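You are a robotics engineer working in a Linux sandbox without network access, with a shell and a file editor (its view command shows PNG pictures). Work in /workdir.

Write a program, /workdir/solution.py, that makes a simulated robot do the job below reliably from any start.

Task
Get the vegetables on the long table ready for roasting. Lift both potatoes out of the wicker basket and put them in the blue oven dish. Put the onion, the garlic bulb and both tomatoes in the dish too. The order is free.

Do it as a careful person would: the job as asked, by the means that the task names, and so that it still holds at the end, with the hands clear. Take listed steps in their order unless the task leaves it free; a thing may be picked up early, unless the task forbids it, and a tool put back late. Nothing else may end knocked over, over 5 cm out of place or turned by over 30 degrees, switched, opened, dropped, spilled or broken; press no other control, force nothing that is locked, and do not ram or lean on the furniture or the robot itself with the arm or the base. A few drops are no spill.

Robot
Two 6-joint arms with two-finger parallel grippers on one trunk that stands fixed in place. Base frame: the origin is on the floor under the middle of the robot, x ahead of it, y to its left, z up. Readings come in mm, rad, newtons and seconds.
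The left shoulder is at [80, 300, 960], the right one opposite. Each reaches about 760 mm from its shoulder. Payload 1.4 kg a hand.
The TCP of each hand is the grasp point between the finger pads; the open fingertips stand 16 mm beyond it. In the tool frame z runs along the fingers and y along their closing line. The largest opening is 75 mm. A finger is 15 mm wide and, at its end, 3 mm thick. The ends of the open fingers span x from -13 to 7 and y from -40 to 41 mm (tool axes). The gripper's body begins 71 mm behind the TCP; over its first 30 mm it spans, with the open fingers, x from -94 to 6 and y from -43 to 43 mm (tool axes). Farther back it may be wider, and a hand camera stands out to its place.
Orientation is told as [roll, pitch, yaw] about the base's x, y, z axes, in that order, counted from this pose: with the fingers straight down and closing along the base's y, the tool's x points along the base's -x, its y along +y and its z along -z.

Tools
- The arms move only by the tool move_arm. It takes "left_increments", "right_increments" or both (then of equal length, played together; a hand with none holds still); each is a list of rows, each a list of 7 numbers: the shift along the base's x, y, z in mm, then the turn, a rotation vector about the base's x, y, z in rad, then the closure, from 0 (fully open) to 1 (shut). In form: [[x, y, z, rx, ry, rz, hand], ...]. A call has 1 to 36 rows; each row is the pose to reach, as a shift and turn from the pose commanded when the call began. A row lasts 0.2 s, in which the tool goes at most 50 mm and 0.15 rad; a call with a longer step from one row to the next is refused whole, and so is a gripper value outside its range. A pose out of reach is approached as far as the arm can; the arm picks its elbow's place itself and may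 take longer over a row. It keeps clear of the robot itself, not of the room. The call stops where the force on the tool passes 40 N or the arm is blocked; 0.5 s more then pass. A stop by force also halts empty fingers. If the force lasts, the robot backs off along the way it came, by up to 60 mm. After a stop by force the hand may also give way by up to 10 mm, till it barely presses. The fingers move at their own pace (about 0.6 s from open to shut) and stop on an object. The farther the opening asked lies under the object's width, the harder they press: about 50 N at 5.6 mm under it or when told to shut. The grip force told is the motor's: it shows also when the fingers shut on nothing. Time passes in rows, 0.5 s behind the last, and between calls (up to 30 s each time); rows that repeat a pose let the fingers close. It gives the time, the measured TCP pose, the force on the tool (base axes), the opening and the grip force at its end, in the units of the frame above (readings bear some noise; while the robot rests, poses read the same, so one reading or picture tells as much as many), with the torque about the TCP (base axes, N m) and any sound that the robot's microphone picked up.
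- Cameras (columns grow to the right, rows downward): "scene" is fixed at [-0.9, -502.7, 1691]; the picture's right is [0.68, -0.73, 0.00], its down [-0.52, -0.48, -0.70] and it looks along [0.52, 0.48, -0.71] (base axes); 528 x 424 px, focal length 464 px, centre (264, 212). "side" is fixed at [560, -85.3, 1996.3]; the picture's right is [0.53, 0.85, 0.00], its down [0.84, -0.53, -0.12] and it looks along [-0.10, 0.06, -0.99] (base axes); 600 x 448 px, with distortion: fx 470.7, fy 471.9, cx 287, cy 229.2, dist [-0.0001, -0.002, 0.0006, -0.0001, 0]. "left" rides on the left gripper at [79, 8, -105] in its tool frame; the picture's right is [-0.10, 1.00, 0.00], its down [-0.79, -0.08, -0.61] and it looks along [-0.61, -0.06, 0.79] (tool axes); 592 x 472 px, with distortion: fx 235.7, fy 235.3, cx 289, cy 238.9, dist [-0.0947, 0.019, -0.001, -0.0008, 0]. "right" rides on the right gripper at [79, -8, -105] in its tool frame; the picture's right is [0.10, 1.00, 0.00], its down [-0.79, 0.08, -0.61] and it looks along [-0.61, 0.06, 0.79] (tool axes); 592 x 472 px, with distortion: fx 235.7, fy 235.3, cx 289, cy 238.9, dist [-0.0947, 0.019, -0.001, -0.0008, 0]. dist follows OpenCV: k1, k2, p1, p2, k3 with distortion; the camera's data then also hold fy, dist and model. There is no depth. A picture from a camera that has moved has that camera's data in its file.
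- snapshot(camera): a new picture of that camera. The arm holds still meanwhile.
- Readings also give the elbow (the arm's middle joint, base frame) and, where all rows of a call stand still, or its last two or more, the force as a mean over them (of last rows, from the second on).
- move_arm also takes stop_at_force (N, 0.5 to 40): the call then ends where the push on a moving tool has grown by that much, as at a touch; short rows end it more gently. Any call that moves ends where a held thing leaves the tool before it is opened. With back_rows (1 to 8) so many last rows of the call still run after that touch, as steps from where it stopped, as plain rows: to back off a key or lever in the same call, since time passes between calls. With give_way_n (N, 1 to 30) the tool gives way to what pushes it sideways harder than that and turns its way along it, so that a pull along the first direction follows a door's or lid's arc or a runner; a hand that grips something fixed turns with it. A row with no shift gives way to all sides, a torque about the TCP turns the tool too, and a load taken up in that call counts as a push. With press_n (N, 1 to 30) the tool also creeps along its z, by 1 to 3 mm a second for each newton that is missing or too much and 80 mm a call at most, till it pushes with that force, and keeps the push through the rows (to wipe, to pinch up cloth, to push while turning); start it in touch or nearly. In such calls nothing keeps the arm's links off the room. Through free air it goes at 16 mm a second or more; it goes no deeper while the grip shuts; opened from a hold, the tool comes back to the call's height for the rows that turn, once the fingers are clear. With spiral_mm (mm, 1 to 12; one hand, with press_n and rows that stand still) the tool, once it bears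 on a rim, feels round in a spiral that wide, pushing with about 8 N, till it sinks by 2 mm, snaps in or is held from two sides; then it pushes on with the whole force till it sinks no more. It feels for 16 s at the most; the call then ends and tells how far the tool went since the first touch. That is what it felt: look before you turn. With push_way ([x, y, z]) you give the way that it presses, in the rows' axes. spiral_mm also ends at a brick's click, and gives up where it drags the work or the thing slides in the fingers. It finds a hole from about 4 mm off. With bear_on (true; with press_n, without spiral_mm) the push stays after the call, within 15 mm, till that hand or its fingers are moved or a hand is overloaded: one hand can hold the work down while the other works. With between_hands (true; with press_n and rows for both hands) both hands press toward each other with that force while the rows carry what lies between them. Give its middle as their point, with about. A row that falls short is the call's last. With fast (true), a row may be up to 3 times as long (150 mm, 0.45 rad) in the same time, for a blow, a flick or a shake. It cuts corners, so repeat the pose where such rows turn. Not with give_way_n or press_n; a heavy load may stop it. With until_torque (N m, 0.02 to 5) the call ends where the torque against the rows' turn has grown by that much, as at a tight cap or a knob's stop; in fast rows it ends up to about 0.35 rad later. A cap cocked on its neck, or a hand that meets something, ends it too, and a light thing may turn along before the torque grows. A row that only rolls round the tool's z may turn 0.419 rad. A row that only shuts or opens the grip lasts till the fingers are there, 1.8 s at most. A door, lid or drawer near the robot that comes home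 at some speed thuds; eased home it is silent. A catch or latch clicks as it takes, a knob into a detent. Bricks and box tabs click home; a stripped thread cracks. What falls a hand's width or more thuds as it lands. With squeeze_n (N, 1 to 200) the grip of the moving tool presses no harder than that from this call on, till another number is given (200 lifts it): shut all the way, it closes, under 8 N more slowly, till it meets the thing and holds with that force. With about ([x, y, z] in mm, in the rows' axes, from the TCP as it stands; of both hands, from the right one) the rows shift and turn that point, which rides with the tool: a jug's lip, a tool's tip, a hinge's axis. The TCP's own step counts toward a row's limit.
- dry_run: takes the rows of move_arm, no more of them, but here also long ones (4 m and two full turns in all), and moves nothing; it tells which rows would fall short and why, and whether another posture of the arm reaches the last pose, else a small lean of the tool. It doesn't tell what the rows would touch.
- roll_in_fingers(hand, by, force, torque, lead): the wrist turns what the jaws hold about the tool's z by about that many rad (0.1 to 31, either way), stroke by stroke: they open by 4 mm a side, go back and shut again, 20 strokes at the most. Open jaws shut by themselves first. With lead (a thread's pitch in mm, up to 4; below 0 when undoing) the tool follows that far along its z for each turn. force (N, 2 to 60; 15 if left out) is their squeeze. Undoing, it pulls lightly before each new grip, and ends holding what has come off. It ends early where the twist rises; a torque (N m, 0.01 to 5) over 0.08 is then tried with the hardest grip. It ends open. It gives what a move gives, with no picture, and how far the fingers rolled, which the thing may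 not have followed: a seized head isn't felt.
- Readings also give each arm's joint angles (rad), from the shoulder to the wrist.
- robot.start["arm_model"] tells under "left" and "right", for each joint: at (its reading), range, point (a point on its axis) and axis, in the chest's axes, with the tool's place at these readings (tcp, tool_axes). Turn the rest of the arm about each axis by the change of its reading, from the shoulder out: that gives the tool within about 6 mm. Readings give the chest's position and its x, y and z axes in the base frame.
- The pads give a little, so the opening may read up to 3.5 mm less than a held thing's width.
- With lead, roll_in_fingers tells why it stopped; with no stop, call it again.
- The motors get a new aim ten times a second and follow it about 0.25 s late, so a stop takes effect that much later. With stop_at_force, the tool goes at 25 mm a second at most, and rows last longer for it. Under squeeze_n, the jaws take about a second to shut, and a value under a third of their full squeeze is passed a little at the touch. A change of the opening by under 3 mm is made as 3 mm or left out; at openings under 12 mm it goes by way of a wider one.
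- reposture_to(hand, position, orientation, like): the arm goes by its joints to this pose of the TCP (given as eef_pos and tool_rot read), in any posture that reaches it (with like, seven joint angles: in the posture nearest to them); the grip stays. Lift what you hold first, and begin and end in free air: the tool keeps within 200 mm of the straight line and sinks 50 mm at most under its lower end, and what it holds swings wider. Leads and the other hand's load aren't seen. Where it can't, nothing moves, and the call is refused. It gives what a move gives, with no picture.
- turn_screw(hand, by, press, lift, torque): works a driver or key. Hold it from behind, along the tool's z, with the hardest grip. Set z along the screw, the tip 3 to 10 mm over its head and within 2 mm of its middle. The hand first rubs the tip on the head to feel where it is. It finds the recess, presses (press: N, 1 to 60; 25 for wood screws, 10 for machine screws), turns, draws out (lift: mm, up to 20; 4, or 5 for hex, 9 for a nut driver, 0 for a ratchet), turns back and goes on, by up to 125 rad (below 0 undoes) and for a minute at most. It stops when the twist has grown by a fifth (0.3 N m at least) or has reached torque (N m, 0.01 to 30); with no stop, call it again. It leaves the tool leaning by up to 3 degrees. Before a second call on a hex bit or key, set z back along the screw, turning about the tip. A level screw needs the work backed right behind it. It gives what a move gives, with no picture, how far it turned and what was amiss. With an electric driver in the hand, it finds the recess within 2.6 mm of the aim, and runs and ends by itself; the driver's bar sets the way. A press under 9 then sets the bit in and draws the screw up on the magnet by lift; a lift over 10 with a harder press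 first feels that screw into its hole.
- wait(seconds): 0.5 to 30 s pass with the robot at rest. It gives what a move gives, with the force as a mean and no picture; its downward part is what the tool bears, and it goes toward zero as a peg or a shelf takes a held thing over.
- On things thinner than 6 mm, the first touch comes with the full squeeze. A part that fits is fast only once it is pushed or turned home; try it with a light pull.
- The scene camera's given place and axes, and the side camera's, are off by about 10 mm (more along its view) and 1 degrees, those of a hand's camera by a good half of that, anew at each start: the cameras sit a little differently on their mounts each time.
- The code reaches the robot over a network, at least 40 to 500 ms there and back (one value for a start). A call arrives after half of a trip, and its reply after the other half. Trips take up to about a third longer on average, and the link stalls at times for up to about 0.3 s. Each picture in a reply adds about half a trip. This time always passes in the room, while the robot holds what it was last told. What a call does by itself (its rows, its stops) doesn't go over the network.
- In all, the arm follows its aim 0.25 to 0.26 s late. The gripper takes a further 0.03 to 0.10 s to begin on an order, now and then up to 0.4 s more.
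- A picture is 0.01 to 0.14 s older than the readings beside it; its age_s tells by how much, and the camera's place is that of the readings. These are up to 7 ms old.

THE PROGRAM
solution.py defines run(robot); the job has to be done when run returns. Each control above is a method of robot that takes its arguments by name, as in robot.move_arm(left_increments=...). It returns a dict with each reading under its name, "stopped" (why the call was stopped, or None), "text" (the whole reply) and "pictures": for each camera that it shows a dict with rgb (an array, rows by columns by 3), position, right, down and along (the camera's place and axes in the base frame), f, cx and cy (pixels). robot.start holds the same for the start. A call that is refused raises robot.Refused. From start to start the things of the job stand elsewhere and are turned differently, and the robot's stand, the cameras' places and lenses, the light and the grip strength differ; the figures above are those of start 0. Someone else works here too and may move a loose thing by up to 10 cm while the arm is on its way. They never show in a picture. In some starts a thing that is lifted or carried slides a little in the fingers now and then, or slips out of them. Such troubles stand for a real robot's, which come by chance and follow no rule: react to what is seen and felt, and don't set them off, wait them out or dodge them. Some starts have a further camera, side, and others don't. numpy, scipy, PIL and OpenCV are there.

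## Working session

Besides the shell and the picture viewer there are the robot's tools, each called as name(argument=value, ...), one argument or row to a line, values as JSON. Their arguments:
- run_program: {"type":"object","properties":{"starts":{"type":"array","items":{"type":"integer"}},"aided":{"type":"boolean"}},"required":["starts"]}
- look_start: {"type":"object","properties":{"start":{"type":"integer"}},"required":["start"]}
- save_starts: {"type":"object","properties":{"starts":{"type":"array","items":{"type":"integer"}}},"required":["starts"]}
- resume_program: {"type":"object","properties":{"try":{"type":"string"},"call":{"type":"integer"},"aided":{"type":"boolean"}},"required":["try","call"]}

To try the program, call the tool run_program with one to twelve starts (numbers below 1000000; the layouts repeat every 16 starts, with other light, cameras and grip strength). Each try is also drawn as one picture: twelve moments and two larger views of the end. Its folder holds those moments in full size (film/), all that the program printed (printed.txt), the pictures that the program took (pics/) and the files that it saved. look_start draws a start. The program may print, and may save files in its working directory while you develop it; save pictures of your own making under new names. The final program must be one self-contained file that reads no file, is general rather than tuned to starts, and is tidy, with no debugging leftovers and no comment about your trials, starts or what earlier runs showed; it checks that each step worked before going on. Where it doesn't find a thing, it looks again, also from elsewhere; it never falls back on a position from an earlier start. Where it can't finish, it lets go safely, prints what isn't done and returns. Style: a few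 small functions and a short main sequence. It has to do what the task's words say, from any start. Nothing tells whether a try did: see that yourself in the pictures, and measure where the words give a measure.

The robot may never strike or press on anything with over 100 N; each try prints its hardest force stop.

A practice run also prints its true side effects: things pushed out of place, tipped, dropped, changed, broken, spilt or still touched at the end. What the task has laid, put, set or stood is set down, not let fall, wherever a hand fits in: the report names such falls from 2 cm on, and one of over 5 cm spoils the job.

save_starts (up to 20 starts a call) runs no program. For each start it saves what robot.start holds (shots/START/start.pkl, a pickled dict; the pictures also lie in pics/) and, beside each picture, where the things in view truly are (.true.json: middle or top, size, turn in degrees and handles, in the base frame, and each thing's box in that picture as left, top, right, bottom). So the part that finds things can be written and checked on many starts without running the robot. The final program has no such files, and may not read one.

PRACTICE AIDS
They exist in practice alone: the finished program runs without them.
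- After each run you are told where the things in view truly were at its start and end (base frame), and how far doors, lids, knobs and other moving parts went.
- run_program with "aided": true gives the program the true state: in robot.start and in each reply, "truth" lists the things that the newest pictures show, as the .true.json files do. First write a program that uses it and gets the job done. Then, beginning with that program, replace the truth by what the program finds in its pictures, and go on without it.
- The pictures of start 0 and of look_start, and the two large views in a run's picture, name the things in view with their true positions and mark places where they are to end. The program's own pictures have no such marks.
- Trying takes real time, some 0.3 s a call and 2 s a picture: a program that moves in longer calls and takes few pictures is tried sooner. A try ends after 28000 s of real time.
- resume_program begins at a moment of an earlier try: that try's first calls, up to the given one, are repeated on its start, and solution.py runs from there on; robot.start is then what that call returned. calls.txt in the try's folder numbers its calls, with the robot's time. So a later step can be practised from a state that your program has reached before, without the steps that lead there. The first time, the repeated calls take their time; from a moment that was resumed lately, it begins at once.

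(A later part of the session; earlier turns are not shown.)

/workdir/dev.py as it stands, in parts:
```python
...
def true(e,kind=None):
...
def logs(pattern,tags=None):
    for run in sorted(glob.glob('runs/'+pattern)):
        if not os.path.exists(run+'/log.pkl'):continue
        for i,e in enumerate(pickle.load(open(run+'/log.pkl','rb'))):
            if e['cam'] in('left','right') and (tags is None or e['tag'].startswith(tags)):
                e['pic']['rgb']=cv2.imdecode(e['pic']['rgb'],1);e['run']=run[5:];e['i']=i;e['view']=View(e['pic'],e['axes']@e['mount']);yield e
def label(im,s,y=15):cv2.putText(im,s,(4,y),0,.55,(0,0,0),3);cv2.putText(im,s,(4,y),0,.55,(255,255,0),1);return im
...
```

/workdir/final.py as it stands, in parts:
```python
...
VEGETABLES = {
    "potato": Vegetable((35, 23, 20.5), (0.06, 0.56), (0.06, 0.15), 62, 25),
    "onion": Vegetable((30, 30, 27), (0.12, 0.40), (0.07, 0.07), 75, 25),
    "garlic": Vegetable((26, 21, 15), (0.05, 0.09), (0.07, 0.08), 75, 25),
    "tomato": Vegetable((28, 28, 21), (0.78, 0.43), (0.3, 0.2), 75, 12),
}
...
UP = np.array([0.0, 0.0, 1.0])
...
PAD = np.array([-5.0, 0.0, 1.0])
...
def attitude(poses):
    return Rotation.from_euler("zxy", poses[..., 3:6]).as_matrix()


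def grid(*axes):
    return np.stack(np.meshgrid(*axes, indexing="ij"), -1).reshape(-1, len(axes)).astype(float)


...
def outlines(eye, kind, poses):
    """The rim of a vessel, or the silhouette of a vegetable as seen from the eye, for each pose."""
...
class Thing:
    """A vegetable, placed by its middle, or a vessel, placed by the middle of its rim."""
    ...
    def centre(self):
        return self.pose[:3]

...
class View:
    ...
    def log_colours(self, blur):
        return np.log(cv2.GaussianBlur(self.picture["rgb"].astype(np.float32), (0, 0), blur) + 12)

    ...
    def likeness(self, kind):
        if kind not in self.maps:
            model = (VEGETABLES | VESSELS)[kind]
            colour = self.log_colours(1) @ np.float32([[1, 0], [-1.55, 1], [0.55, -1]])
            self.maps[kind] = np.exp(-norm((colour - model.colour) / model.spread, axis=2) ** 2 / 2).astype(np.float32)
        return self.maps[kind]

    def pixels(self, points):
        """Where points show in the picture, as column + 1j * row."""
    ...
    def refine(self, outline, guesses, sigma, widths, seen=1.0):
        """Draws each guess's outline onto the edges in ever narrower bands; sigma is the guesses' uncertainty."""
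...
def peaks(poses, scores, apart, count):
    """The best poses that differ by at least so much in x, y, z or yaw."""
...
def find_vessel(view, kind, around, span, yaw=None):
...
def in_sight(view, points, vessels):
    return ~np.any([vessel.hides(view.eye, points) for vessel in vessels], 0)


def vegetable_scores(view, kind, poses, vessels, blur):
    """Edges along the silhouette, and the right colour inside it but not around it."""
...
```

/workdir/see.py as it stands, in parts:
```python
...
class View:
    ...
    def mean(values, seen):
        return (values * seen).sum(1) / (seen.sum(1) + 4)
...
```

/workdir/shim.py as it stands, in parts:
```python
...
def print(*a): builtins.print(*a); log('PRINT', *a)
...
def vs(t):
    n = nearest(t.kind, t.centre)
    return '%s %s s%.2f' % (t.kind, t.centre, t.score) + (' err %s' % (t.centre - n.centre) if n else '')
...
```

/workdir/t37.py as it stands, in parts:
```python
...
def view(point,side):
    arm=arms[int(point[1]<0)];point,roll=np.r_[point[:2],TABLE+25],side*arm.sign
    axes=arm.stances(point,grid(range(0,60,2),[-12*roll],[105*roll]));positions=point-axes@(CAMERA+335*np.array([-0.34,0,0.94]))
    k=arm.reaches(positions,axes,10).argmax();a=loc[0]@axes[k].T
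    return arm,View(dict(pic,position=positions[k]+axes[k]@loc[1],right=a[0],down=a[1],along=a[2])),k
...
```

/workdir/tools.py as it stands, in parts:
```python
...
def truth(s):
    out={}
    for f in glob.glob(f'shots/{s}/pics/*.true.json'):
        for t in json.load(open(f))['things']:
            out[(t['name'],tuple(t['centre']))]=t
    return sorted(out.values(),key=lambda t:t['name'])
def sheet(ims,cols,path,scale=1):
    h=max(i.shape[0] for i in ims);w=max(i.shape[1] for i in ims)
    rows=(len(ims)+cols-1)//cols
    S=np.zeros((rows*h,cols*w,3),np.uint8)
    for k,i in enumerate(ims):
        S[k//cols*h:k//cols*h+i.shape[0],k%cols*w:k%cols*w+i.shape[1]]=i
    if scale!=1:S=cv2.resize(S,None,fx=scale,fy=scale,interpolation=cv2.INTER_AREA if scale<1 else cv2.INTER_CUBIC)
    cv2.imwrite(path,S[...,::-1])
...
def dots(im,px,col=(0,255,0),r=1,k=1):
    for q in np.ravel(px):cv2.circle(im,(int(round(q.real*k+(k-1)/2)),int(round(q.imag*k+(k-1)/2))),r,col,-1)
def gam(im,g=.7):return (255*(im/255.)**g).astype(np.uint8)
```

```bash
cd /workdir && cat > t39.py <<'E'
from dev import *
ims=[]
for e in logs('012*','track48 potato'):
    v=e['view'];vs=e['args'][0];d=Thing(*vs[1]);t=true(e,'basket')[0]
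    f=find_vessel(v,'basket',d.centre,(60,60));im=gam(e['pic']['rgb'],.7).copy()
    dots(im,v.pixels(outlines(v.eye,'basket',f.pose[None])),r=1)
    ims.append(label(im[:280,110:470].copy(),'%s #%d %.2f %s %s'%(e['run'][9:],e['i'],f.score,(f.centre-t.centre).round(),np.degrees(f.pose[4:6]).round())))
sheet(ims[:20],5,'v/a.png',1)
E
OMP_NUM_THREADS=1 python t39.py
```

```text
(no output)
```

View /workdir/v/a.png

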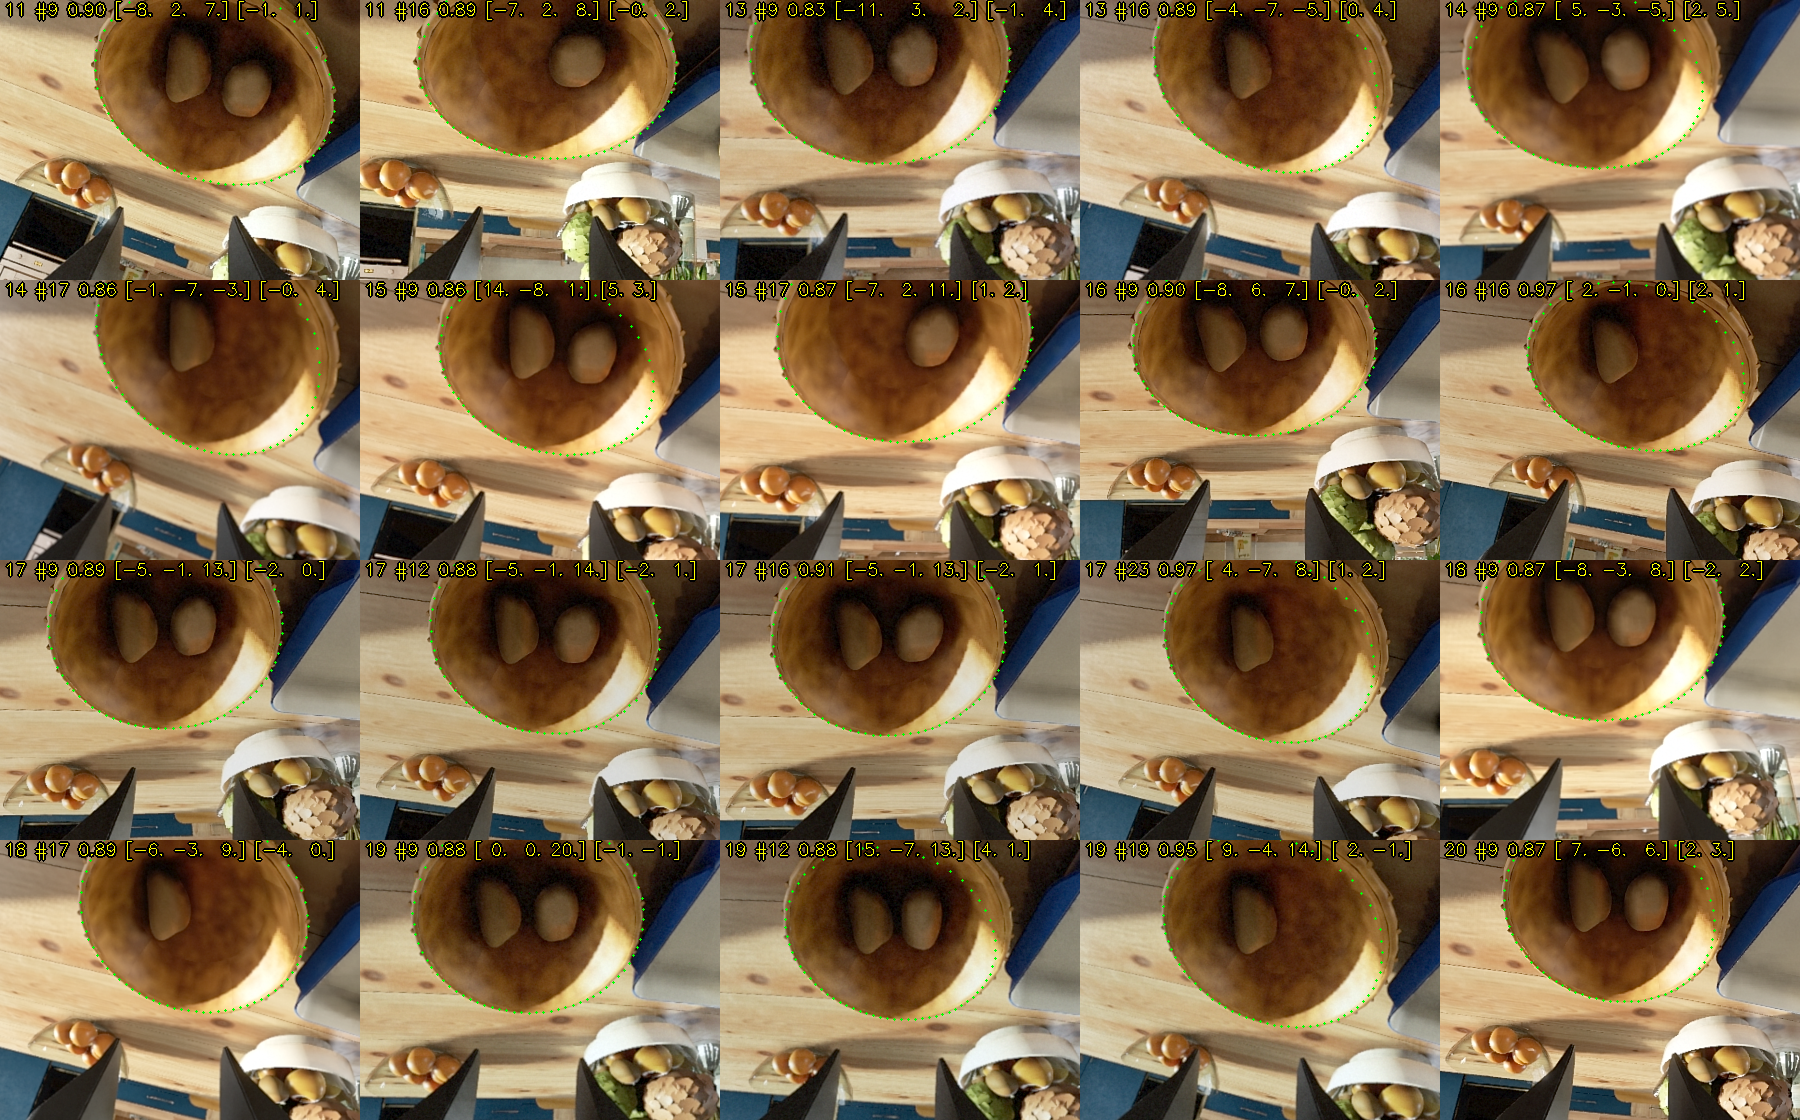

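```bash
cd /workdir && cat > t40.py <<'E'
from dev import *
ims=[];last=None;done=True
for e in logs('012*',('track28 potato','place potato')):
    if e['tag'].startswith('track'):
        last=e;done=False;continue
    if done:continue
    done=True
    for q in(last,e):
        v=q['view'];im=gam(q['pic']['rgb'],.6).copy()
        if q is e:
            dots(im,v.pixels(outlines(v.eye,'potato',np.r_[q['pos']+q['axes']@PAD,np.arctan2(q['axes'][1,0],q['axes'][0,0]),0,0,1][None])))
            ims.append(label(im[100:340,170:410].copy(),'%s #%d w%.0f'%(q['run'][9:],q['i'],q['width'])))
        else:
            dots(im,v.pixels(outlines(v.eye,'potato',q['args'][1][0][1][None])))
            ims.append(label(im[0:240,170:410].copy(),'%s #%d'%(q['run'][9:],q['i'])))
sheet(ims,8,'v/a.png',1)
E
OMP_NUM_THREADS=1 python t40.py
```

```text
(no output)
```

View /workdir/v/a.png

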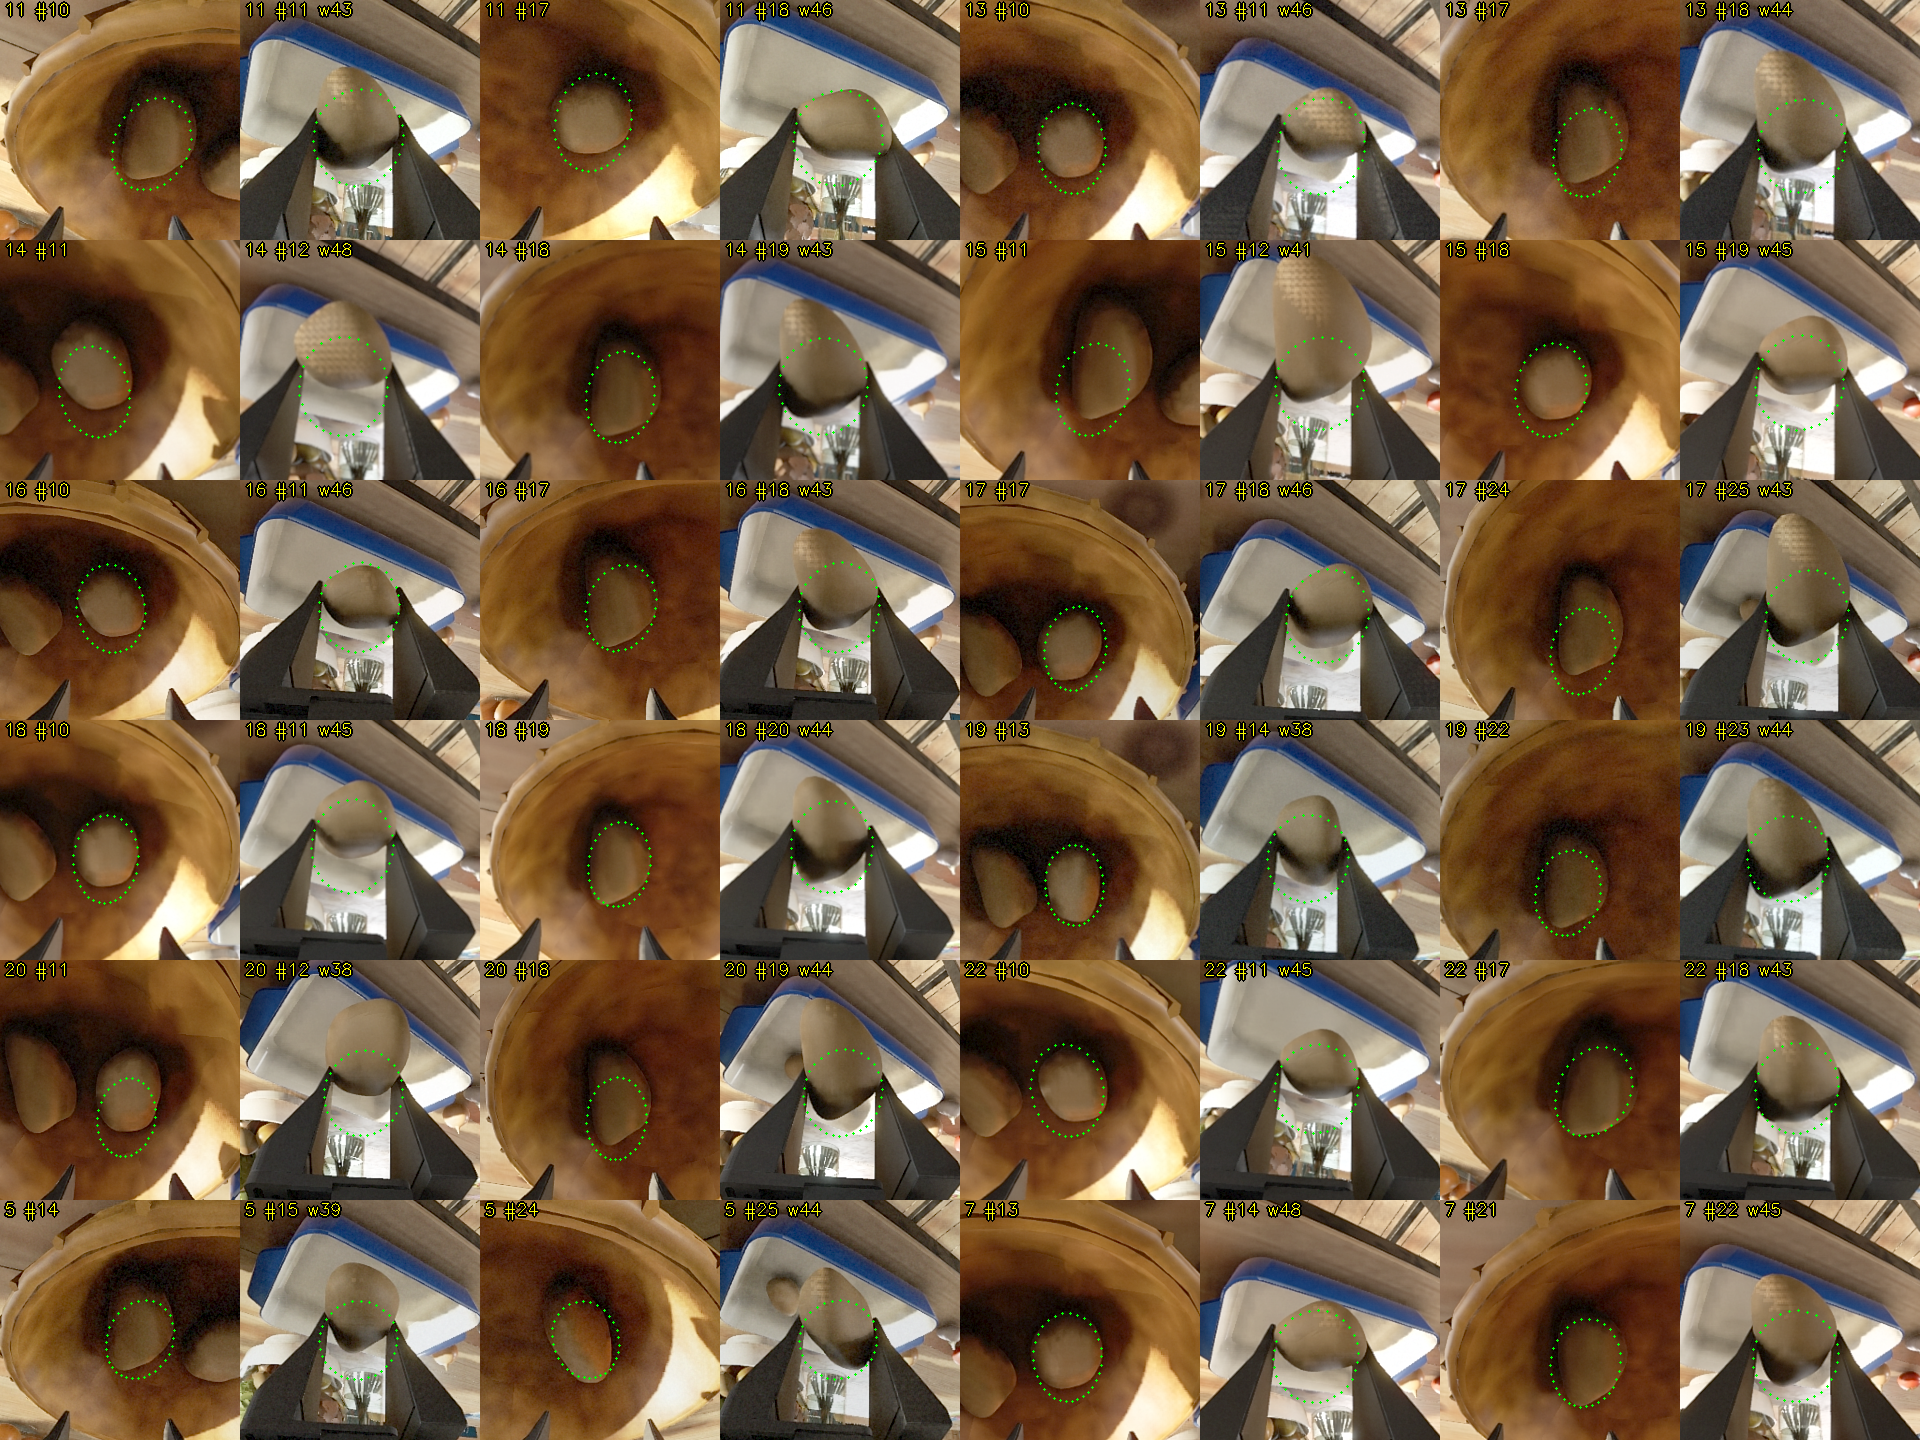

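```bash
cd /workdir && python - <<'E'
from dev import *
for t in truth(0):print(t['name'],t['centre'],t['size'],t['yaw'])
ims=[]
for n,e in enumerate(logs('012*',('track28 potato','track48 potato'))):
    if n%7:continue
    v=e['view'];im=gam(e['pic']['rgb'],.6)[0:240,150:430];L=v.likeness('potato')[0:240,150:430]
    c=(v.log_colours(1) @ np.float32([[1, 0], [-1.55, 1], [0.55, -1]]))[0:240,150:430]
    g=lambda a,lo,hi:np.repeat(np.clip((a-lo)/(hi-lo)*255,0,255).astype(np.uint8)[...,None],3,2)
    ims+=[im,g(L,0,1),g(c[...,0],-.1,.5)]
sheet(ims,6,'v/a.png',1)
E
```

```text
fruit basket [610.0, -380.0, 948.0] [208.0, 203.0, 87.0] 180.0
garlic bulb [530.0, 170.0, 925.0] [49.0, 49.0, 40.0] 180.0
onion [650.0, 170.0, 932.0] [60.0, 61.0, 54.0] 180.0
oven dish [590.0, -80.0, 935.0] [350.0, 220.0, 60.0] -90.0
potato [608.0, -349.0, 933.0] [75.0, 50.0, 44.0] 176.0
potato [611.0, -412.0, 934.0] [76.0, 50.0, 44.0] 177.0
tomato [600.0, 396.0, 928.0] [55.0, 54.0, 46.0] -2.0
tomato [505.0, 245.0, 928.0] [55.0, 55.0, 46.0] -56.0
```

View /workdir/v/a.png

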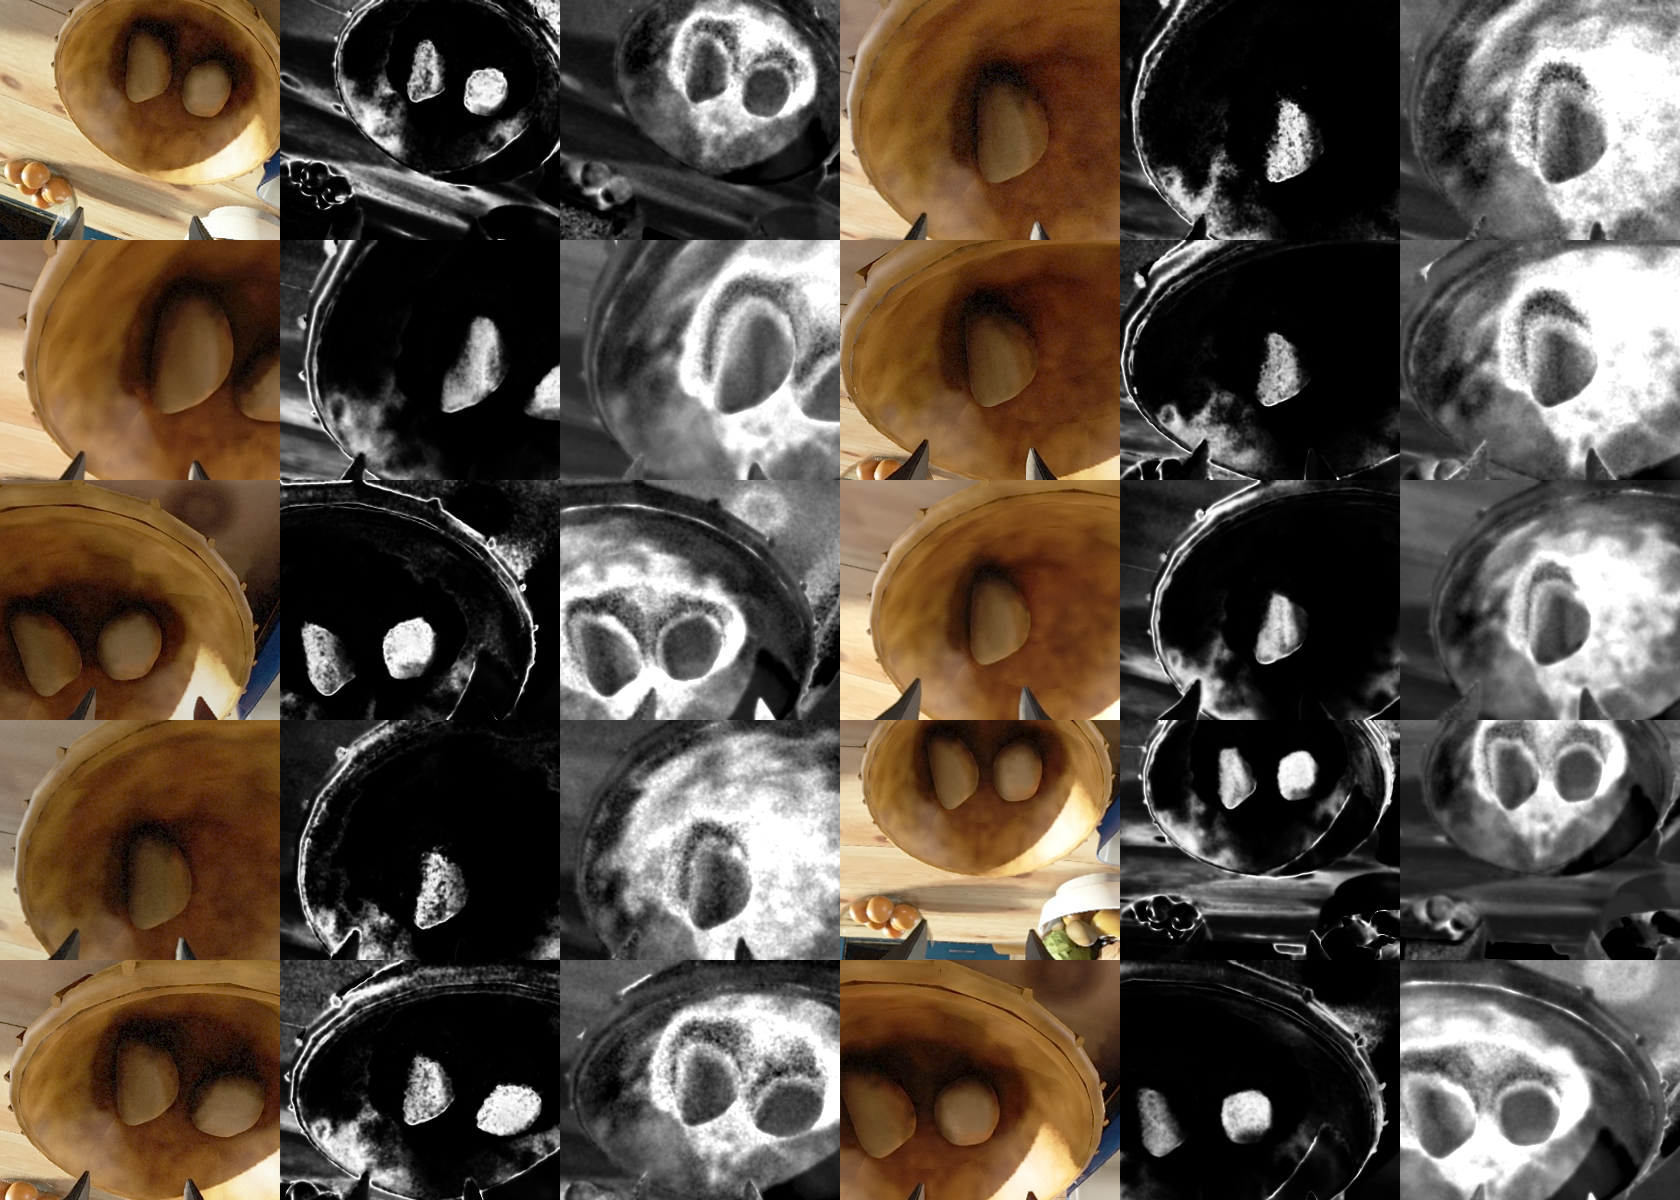

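```bash
cd /workdir && cat > t41.py <<'E'
from dev import *
import sys
def fit(view,kind,spots,vessels,yaw,tilt,height=3,scale=.03):
    long, wide, high = VEGETABLES[kind].radii
    centres = spots + high * UP
    poses = np.c_[centres, np.tile((yaw, 0, 0, 1), (len(spots), 1))]
    blur = 1 if norm(spots.mean(0) - view.eye) > 220 else 2
    poses = peaks(poses, vegetable_scores(view, kind, poses, vessels, 2 * blur), (5, 5, 10, 0.6), 40)
    sigma = np.array([15, 15, height, 0.2, tilt, tilt, scale])
    seen = in_sight(view, outlines(view.eye, kind, poses), vessels)
    poses = view.refine(lambda p: outlines(view.eye, kind, p), poses, sigma, (6 * blur, 4 * blur, 3 * blur), seen)
    return [Thing(kind, *fit) for fit in zip(poses, vegetable_scores(view, kind, poses, vessels, blur))]
ims=[];D=[]
for n,e in enumerate(logs('012*',('track28 potato',))):
    v=e['view'];im=gam(e['pic']['rgb'],.6).copy();t=Thing(*e['args'][1][0]);vs=[Thing(*x) for x in e['args'][0]]
    st=np.arange(-28,29,3);spots=t.centre+grid(st,st,[0])-20.5*UP;row=[]
    for tilt,col in((1e-3,(255,0,0)),(.3,(0,255,0))):
        b=max(fit(v,'potato',spots,vs,t.pose[3],tilt),key=lambda x:x.score-(norm(x.centre-t.centre)/28)**2/20)
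        dots(im,v.pixels(outlines(v.eye,'potato',b.pose[None])),col)
        T=min(true(e,'potato'),key=lambda x:norm(x.centre-t.centre))
        row+=[b.score,*(b.centre-T.centre),b.pose[6],np.degrees(b.pose[5])]
    print(e['run'][9:],e['i'],T.centre[1]-vs[1].centre[1]>0,(t.centre-T.centre).round(),np.array(row).round(2))
    c=int(v.pixels(t.centre).real)
    ims.append(label(im[40:220,c-90:c+90].copy(),'%s #%d %.2f'%(e['run'][9:],e['i'],b.score)))
sheet(ims,10,'v/a.png',1)
E
OMP_NUM_THREADS=1 python t41.py
```

```text
11 10 False [ 2. -5. 10.] [ 1.02 -2.52 -4.94  8.07  0.97  0.    1.02 -5.13 -6.43 10.57  1.    7.57]
11 17 True [-4.  3.  8.] [  0.85 -19.93  -3.35   7.     0.99   0.     0.98 -16.49  -1.05   7.88   1.    15.55]
13 10 True [-2.  2.  4.] [  0.95 -14.65  -0.97   2.3    0.98   0.     1.29  -7.86   0.24   2.63   0.99  26.35]
13 17 False [16. -2. -2.] [ 0.89 -0.66 -2.66 -2.7   0.99 -0.    0.91  2.05 -2.3  -2.66  0.99 14.45]
14 10 True [17. -5. -0.] [  1.01 -10.     1.05  -0.8    1.     0.     1.25  -2.8    2.51  -0.99   1.    23.83]
14 11 True [17.  3.  0.] [  1.02 -11.85   1.92   0.34   1.     0.     1.33  -2.45   2.95  -1.15   0.98  24.07]
14 18 False [11. -3. -3.] [ 0.91  1.39 -1.05 -3.6   1.    0.    0.92  2.28 -0.75 -3.33  1.   13.77]
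15 10 False [ 25. -14.   6.] [ 1.07  0.39 -3.84  7.01  1.02  0.    1.06 -0.16 -3.97  7.53  1.02  2.57]
15 11 False [24. -4.  4.] [1.06 2.73 2.5  2.73 0.98 0.   1.1  1.57 2.55 3.59 0.99 7.13]
15 18 True [-2. -2. 11.] [  1.06 -19.22  -0.6   11.14   1.     0.     1.27  -8.21   0.65   9.29   0.98  25.99]
16 10 True [-2.  2.  8.] [  0.96 -14.54   1.55   5.06   0.97   0.     1.2   -6.27   2.65   4.82   0.97  31.18]
16 17 False [12.  0.  0.] [ 0.89  9.67 -1.36 -0.61  0.99  0.    0.9  11.35 -1.   -0.97  0.99  5.51]
17 10 True [-3.  1. 12.] [ 1.07 -9.86 -2.36 10.28  0.97  0.    1.3  -6.15 -1.73 11.54  0.99 21.13]
17 13 False [ 3.  5. 13.] [ 1.01 -2.94 -7.04 13.11  1.    0.    1.05 -3.49 -6.44 13.94  1.01  9.07]
17 14 False [ 4. -6. 14.] [ 1.07 -3.43 -6.73 12.85  0.98  0.    1.09 -3.68 -7.41 14.3   1.01  7.56]
17 17 True [-5.  3. 12.] [  1.05 -13.57  -1.78  11.61   0.99   0.     1.27  -7.03  -1.98  11.65   1.    22.94]
17 24 False [20. -5.  9.] [ 1.   -8.27 -6.98 10.41  1.01 -0.    1.01 -7.87 -7.24 10.42  1.01 -1.83]
18 10 True [-0. -1.  9.] [  1.02 -14.3   -0.91   7.46   0.99   0.     1.23  -7.96  -1.49   7.85   0.99  23.1 ]
18 18 False [-1.  8.  7.] [  0.92 -10.6   -4.37   7.74   1.01  -0.     0.95   1.52  -2.18   5.99   0.99  16.46]
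18 19 False [-0. -2.  9.] [  0.92 -11.45  -4.92  10.16   1.01  -0.     0.95  -1.89  -2.61   7.66   0.98  13.15]
19 10 True [-2. -0. 18.] [ 1.1  -6.85 -0.57 15.85  0.97  0.    1.31 -2.56 -0.13 16.63  0.98 19.09]
19 13 True [-1.  3. 14.] [ 1.2   0.49  1.99 10.66  0.94  0.    1.17  0.41  1.97 11.86  0.96  7.84]
19 20 False [ 13. -10.  13.] [ 0.89 -0.35 -4.9  14.09  1.01 -0.    0.94  1.44 -5.93 13.8   1.01  2.39]
19 21 False [13. -5. 12.] [ 0.88  3.86 -2.5  11.75  1.    0.    0.92  3.35 -2.28 13.04  1.02  8.16]
19 22 False [13. -4. 12.] [ 0.95  3.21 -3.23 12.16  1.01  0.    0.96  2.66 -3.26 12.77  1.01  3.45]
20 10 True [ 19. -11.   9.] [ 1.05 -8.72 -2.45  7.61  0.98  0.    1.3  -5.23 -2.27  8.65  1.   18.1 ]
20 11 True [17.  2.  8.] [ 1.05 -3.02 -0.85  6.15  0.97  0.    1.29 -4.59 -1.69  8.08  0.99 16.22]
20 18 False [17. -4.  7.] [ 0.93 -4.44 -3.11  5.61  0.99  0.    0.91  3.84 -4.86  6.48  1.01 11.15]
22 10 True [-3.  0. 11.] [  1.01 -14.48   4.24   8.77   0.98   0.     1.27  -5.46   4.66   7.84   0.97  27.74]
22 17 False [10. -3.  0.] [ 0.9   0.73  0.59  0.69  1.01 -0.    0.92  1.61  0.36  0.16  1.   -5.56]
5 10 True [ 4. -1. 26.] [  0.97 -13.35  -6.63  24.67   0.98   0.     1.2   -1.81  -1.58  22.52   0.96  23.8 ]
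5 13 False [11.  5. 26.] [ 1.    7.21 -6.51 24.06  0.98  0.    1.01  5.52 -6.94 25.32  1.    4.94]
5 14 False [12. -3. 27.] [  1.01   3.58 -10.33  26.65   1.     0.     1.05   2.03 -10.75  28.15   1.01   4.95]
5 21 True [-9.  2. 21.] [ 1.11 -4.85 -0.31 19.68  0.99  0.    1.26  5.94  2.04 18.22  0.98 23.4 ]
5 24 True [ 8.  7. 20.] [  0.82  19.99   0.61  16.81   0.98  -0.     1.06   9.76   3.31  16.15   0.96 -23.64]
7 10 True [-5. -0. 14.] [  1.01 -14.05 -10.14  13.64   0.99   0.     1.28  -4.4   -8.81  12.78   0.99  26.38]
7 13 True [ 3. -6.  7.] [ 1.04 -8.67 -6.52  6.15  0.99  0.    1.26 -2.95 -7.34  7.12  1.01 26.03]
7 20 False [ 7. -4.  9.] [  0.89  -0.43  -8.66   9.18   1.    -0.     0.88   5.77 -13.64   9.68   1.01  -5.  ]
7 21 False [  6. -13.  11.] [  0.95   5.39 -11.38  11.35   1.    -0.     0.97   6.24 -11.25  10.79   0.99  -1.16]
```

View /workdir/v/a.png

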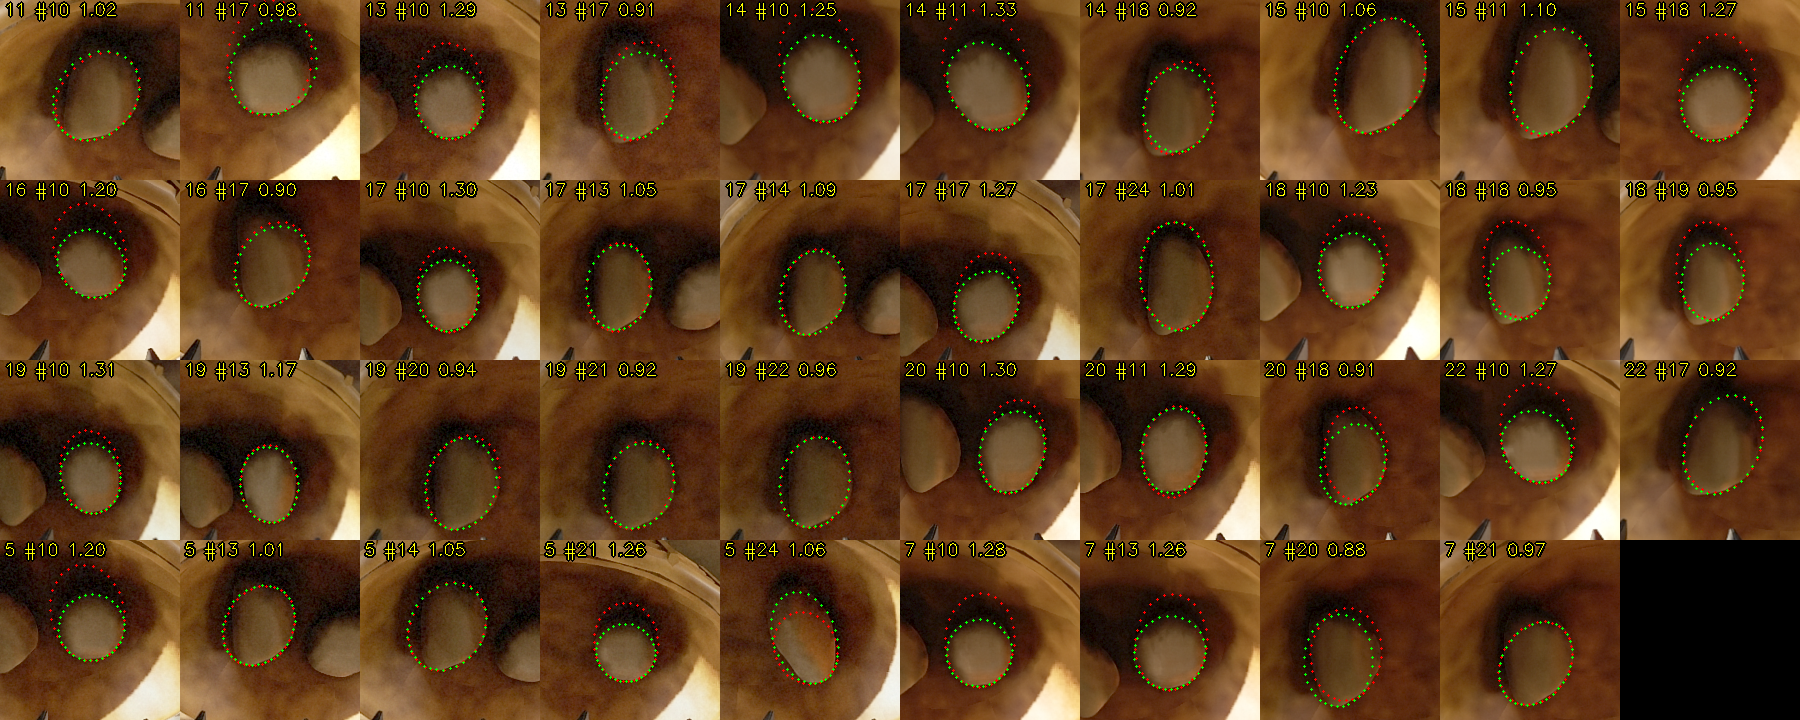

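```bash
cd /workdir && cat > t42.py <<'E'
from dev import *
S={}
for e in logs('012*',('basket','dish','place potato')):
    if e['cam']!='right':continue
    k='basket' if e['tag']=='basket' else 'dish'
    v=e['view'];vs={k:Thing(k,p) for k,p in e['args'][0]};T=true(e,k)
    if not T:continue
    f=find_vessel(v,k,vs[k].centre,(40,40),vs[k].pose[3])
    lev=attitude(f.pose*(0,0,0,0,1,1,0)).T;c=e['pos']+lev@(f.centre-e['pos'])
    S.setdefault(e['run'][9:],{}).setdefault(e['tag'],[]).append(np.r_[f.centre-T[0].centre,c-T[0].centre,np.degrees(f.pose[4:6])])
A=[]
for r,d in S.items():
    row=np.array([np.median(d[k],0) for k in('basket','dish','place potato')]);A.append(row);print(r,*[x.round() for x in row])
A=np.array(A);print(A.mean(0));print('sd',A.std(0));print('basket-dish',(A[:,0]-A[:,1]).mean(0),(A[:,0]-A[:,1]).std(0))
E
OMP_NUM_THREADS=1 python t42.py
```

```text
11 [ -9.   5.   3. -10.   6.   2.  -1.  -0.] [-2. -0. -7.  0.  2. -5. -1.  1.] [-2. -2. -7. -4. -4. -9.  0. -1.]
13 [-9. 14. -1. -8. 17. -1. -1.  0.] [ -4.   0. -11.   0.   1.  -9.  -0.   1.] [ -7.  -4. -17.  -4.  -1. -12.  -1.   1.]
14 [-8. 10. -2. -5. 15. -1. -2.  1.] [ -1.  -3. -15.   1.   2. -12.  -2.   1.] [ -6.  -4. -15.  -4.   0.  -9.  -2.   1.]
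15 [-4. -1.  7. -6.  2.  7. -1. -1.] [ 3. -2. -3.  5. -3. -3.  1.  1.] [-0. -3. -1. -1. -3. -1.  0. -0.]
16 [-6.  6.  4. -8.  8.  3. -1. -1.] [ 1. -0. -8.  2. -1. -8.  0.  0.] [-4.  1. -9. -3. -0. -9.  0.  0.]
17 [ -7.   6.   8. -12.  13.   6.  -3.  -2.] [ 2.  3. -1. -3.  3. -3. -0. -2.] [-1.  7.  1. -3.  9. -1. -1. -1.]
18 [-8. -3. -2. -7.  5. -0. -3.  0.] [  4.  -7. -11.   6.  -2.  -8.  -2.   1.] [  5. -10.  -3.   1.  -4.  -4.  -3.  -2.]
19 [ -1.  -3.  16. -11.   4.   9.  -3.  -5.] [ 7.  4.  9.  0.  1.  3.  1. -3.] [ 1. 11. 11. -5.  6. -1.  2. -3.]
20 [-6.  8. 11. -9. 15. 11. -3. -1.] [-0.  4. -0. -4.  3. -2.  1. -1.] [-4.  7. -1. -5.  9. -1. -0. -0.]
22 [-2.  0. 12. -6. -0.  9.  0. -2.] [ 1. -1.  1. -3. -8. -3.  3. -1.] [-3.  4. -2. -3. -4. -6.  3. -0.]
5 [ -2.   5.  26. -13.  10.  18.  -2.  -6.] [  0.  17.  18. -14.  17.   8.  -0.  -6.] [ -0.  23.  17. -10.  19.   4.   2.  -4.]
7 [-9. -5.  7. -9.  6.  7. -5. -0.] [ 8. -6. -5. -1.  3. -7. -3. -3.] [ 7. -1.  4. -4.  7. -5. -4. -5.]
[[-5.89  3.64  7.52 -8.86  8.51  5.85 -2.2  -1.41]
 [ 1.46  0.77 -2.78 -0.98  1.54 -4.17 -0.24 -1.1 ]
 [-1.1   2.44 -1.73 -3.76  2.8  -4.43 -0.23 -1.2 ]]
sd [[2.83 5.67 7.87 2.31 5.43 5.37 1.39 1.98]
 [3.35 6.02 8.82 4.79 5.69 5.39 1.49 2.28]
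 [3.96 8.39 9.3  2.48 6.99 4.48 2.03 1.95]]
basket-dish [-7.35  2.88 10.3  -7.88  6.97 10.02 -1.96 -0.31] [3.72 7.02 1.67 3.59 5.97 2.51 1.31 1.24]
```

```bash
cd /workdir && for s in 5 7 11 13 14 15 16 17 18 19 20 22; do echo == $s; awk '/^BASKET/{b=1} /^SURVEY/{b=0} b' runs/012_start$s/log.txt | awk '/track True/{n=0; tr=$0} /glide/{g[n++]=$0} /grip 0/{s=tr; sub(/.*err/,"err",s); sub(/in tool.*/,"",s); printf "%s:", s; for(i=0;i<n;i++){x=g[i]; sub(/.*glide right /,"",x); split(x,a,/[][]/); split(a[2],p," "); split(a[4],q," "); printf "  cmd %s at %.0f F[%s]", p[3], p[3]+q[3], a[8]} print " w", $3}'; done | cut -c1-220
```

```text
== 5
err [ 3.8 -1.9 26. ] :  cmd 963.7 at 968 F[1.3, -0.5, 0.1] w 0.0
err [13.2 -7.5 27.8] :  cmd 966.4 at 973 F[-2.9, 0.1, 0.3]  cmd 959.5 at 962 F[3.2, 1.2, 2.1]  cmd 963.9 at 967 F[7.3, 0.2, 3.4] w 41.0
err [-8.7 -1.1 20.2] :  cmd 958.8 at 961 F[-11.5, 0.2, -4.6] w 29.1
err [ 6.5  3.  18.9] :  cmd 953.1 at 958 F[-10.8, -0.1, -3.6]  cmd 948.8 at 952 F[13.0, 1.8, 5.5] w 43.7
== 7
err [-4.2 -8.4 13.8] :  cmd 952.5 at 954 F[2.9, -0.8, 0.4]  cmd 950.4 at 944 F[6.9, -1.0, 2.1]  cmd 958.5 at 963 F[8.2, -1.9, 3.5] w 17.5
err [ 3.3 -7.3  6.5] :  cmd 944.4 at 941 F[5.0, -0.6, 2.3]  cmd 947.7 at 941 F[4.7, -0.3, 1.1] w 47.6
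err [  6.  -12.7  11.3] :  cmd 951.9 at 957 F[6.0, 0.5, 3.8]  cmd 946.4 at 948 F[13.4, -2.4, 6.1]  cmd 950.9 at 950 F[5.7, 0.4, 2.8] w 45.1
== 11
err [ 1.9 -2.   9.8] :  cmd 948.6 at 954 F[-5.4, -0.3, -1.0]  cmd 943.7 at 946 F[6.4, -1.3, 3.2] w 43.2
err [-3.7 -0.2  7.4] :  cmd 945. at 952 F[-10.6, 1.4, -2.4]  cmd 937.9 at 943 F[1.7, -0.9, 1.1] w 46.3
== 13
err [-1.9  0.4  3.4] :  cmd 942.2 at 946 F[2.5, -1.5, 1.5] w 46.2
err [16.4 -1.7 -2. ] :  cmd 937.7 at 942 F[-11.1, 0.6, -2.7]  cmd 933. at 941 F[-1.7, 0.3, 2.5] w 43.6
== 14
err [16.7  2.2  0.3] :  cmd 939.2 at 944 F[3.4, -0.5, 2.7]  cmd 934.2 at 940 F[-2.1, 0.8, -1.1] w 48.1
err [10.2 -0.  -4.2] :  cmd 935.7 at 943 F[-1.5, 0.7, 0.2]  cmd 928.7 at 937 F[-5.0, 1.3, 1.8] w 42.9
== 15
err [23.8  4.4  3.6] :  cmd 943.1 at 949 F[0.7, -0.7, 0.9]  cmd 936.8 at 945 F[0.0, -0.6, 3.8] w 42.8
err [-2.5  0.6 11.3] :  cmd 950. at 955 F[8.7, -0.5, 3.0]  cmd 945.3 at 950 F[-6.5, 0.0, -0.5] w 44.9
== 16
err [-2.1  1.9  7.7] :  cmd 945.4 at 950 F[5.9, -1.0, 1.3]  cmd 940.8 at 943 F[4.6, -1.2, 3.2] w 46.8
err [11.7  0.3  0.4] :  cmd 939.1 at 944 F[-10.1, 1.6, -1.6]  cmd 934. at 942 F[2.2, -0.2, 2.9] w 44.5
== 17
err [-3.1 -1.9 11.7] :  cmd 951.3 at 956 F[-8.3, 0.5, -1.8]  cmd 946.6 at 951 F[-4.1, -0.4, -1.0] w 44.7
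err [ 4.5 -5.8 13.9] :  cmd 954.3 at 957 F[-3.4, 0.1, -0.5] w 35.2
err [-4.6 -1.5 11.5] :  cmd 948. at 946 F[0.4, -0.7, 1.5] w 45.9
err [19.9 -5.4  9.6] :  cmd 946.1 at 948 F[0.8, 0.6, 2.3] w 43.2
== 18
err [-0.2 -0.7  8.5] :  cmd 947.4 at 954 F[1.3, -0.9, 2.2]  cmd 940.5 at 943 F[1.3, -0.9, 1.5]  cmd 944.8 at 949 F[-4.9, 1.2, -0.9] w 45.1
err [-0.4 -2.   9.1] :  cmd 945.9 at 951 F[-9.3, 0.1, -2.8]  cmd 940.8 at 947 F[3.8, 0.3, 3.9] w 44.4
== 19
err [-1.6 -0.5 17.8] :  cmd 957.4 at 962 F[-0.3, 0.4, 0.2]  cmd 953.2 at 957 F[-1.7, 0.4, 0.6] w 14.1
err [-0.8  2.2 14.4] :  cmd 952.8 at 954 F[-3.7, -0.8, 0.4] w 38.4
err [13.  -2.6 11.5] :  cmd 949.1 at 942 F[-1.3, 0.1, 6.7]  cmd 956.4 at 942 F[3.9, 0.4, 7.2]  cmd 963.4 at 943 F[0.0, 0.4, 2.9] w 44.1
== 20
err [16.6  3.1  8.4] :  cmd 948. at 953 F[1.7, 0.2, 4.1]  cmd 943. at 946 F[5.7, -0.7, 2.9] w 39.1
err [16.6 -3.3  6.5] :  cmd 943.9 at 948 F[2.5, 0.9, 2.4]  cmd 939.3 at 944 F[5.1, 0.9, 3.5] w 44.1
== 22
err [-2.7  3.9 11.4] :  cmd 949. at 951 F[-7.3, 0.7, -1.8] w 44.8
err [ 9.4  1.6 -1.1] :  cmd 937.6 at 943 F[7.2, -1.5, 2.1]  cmd 932.1 at 938 F[12.3, -3.0, 5.8] w 43.3
```

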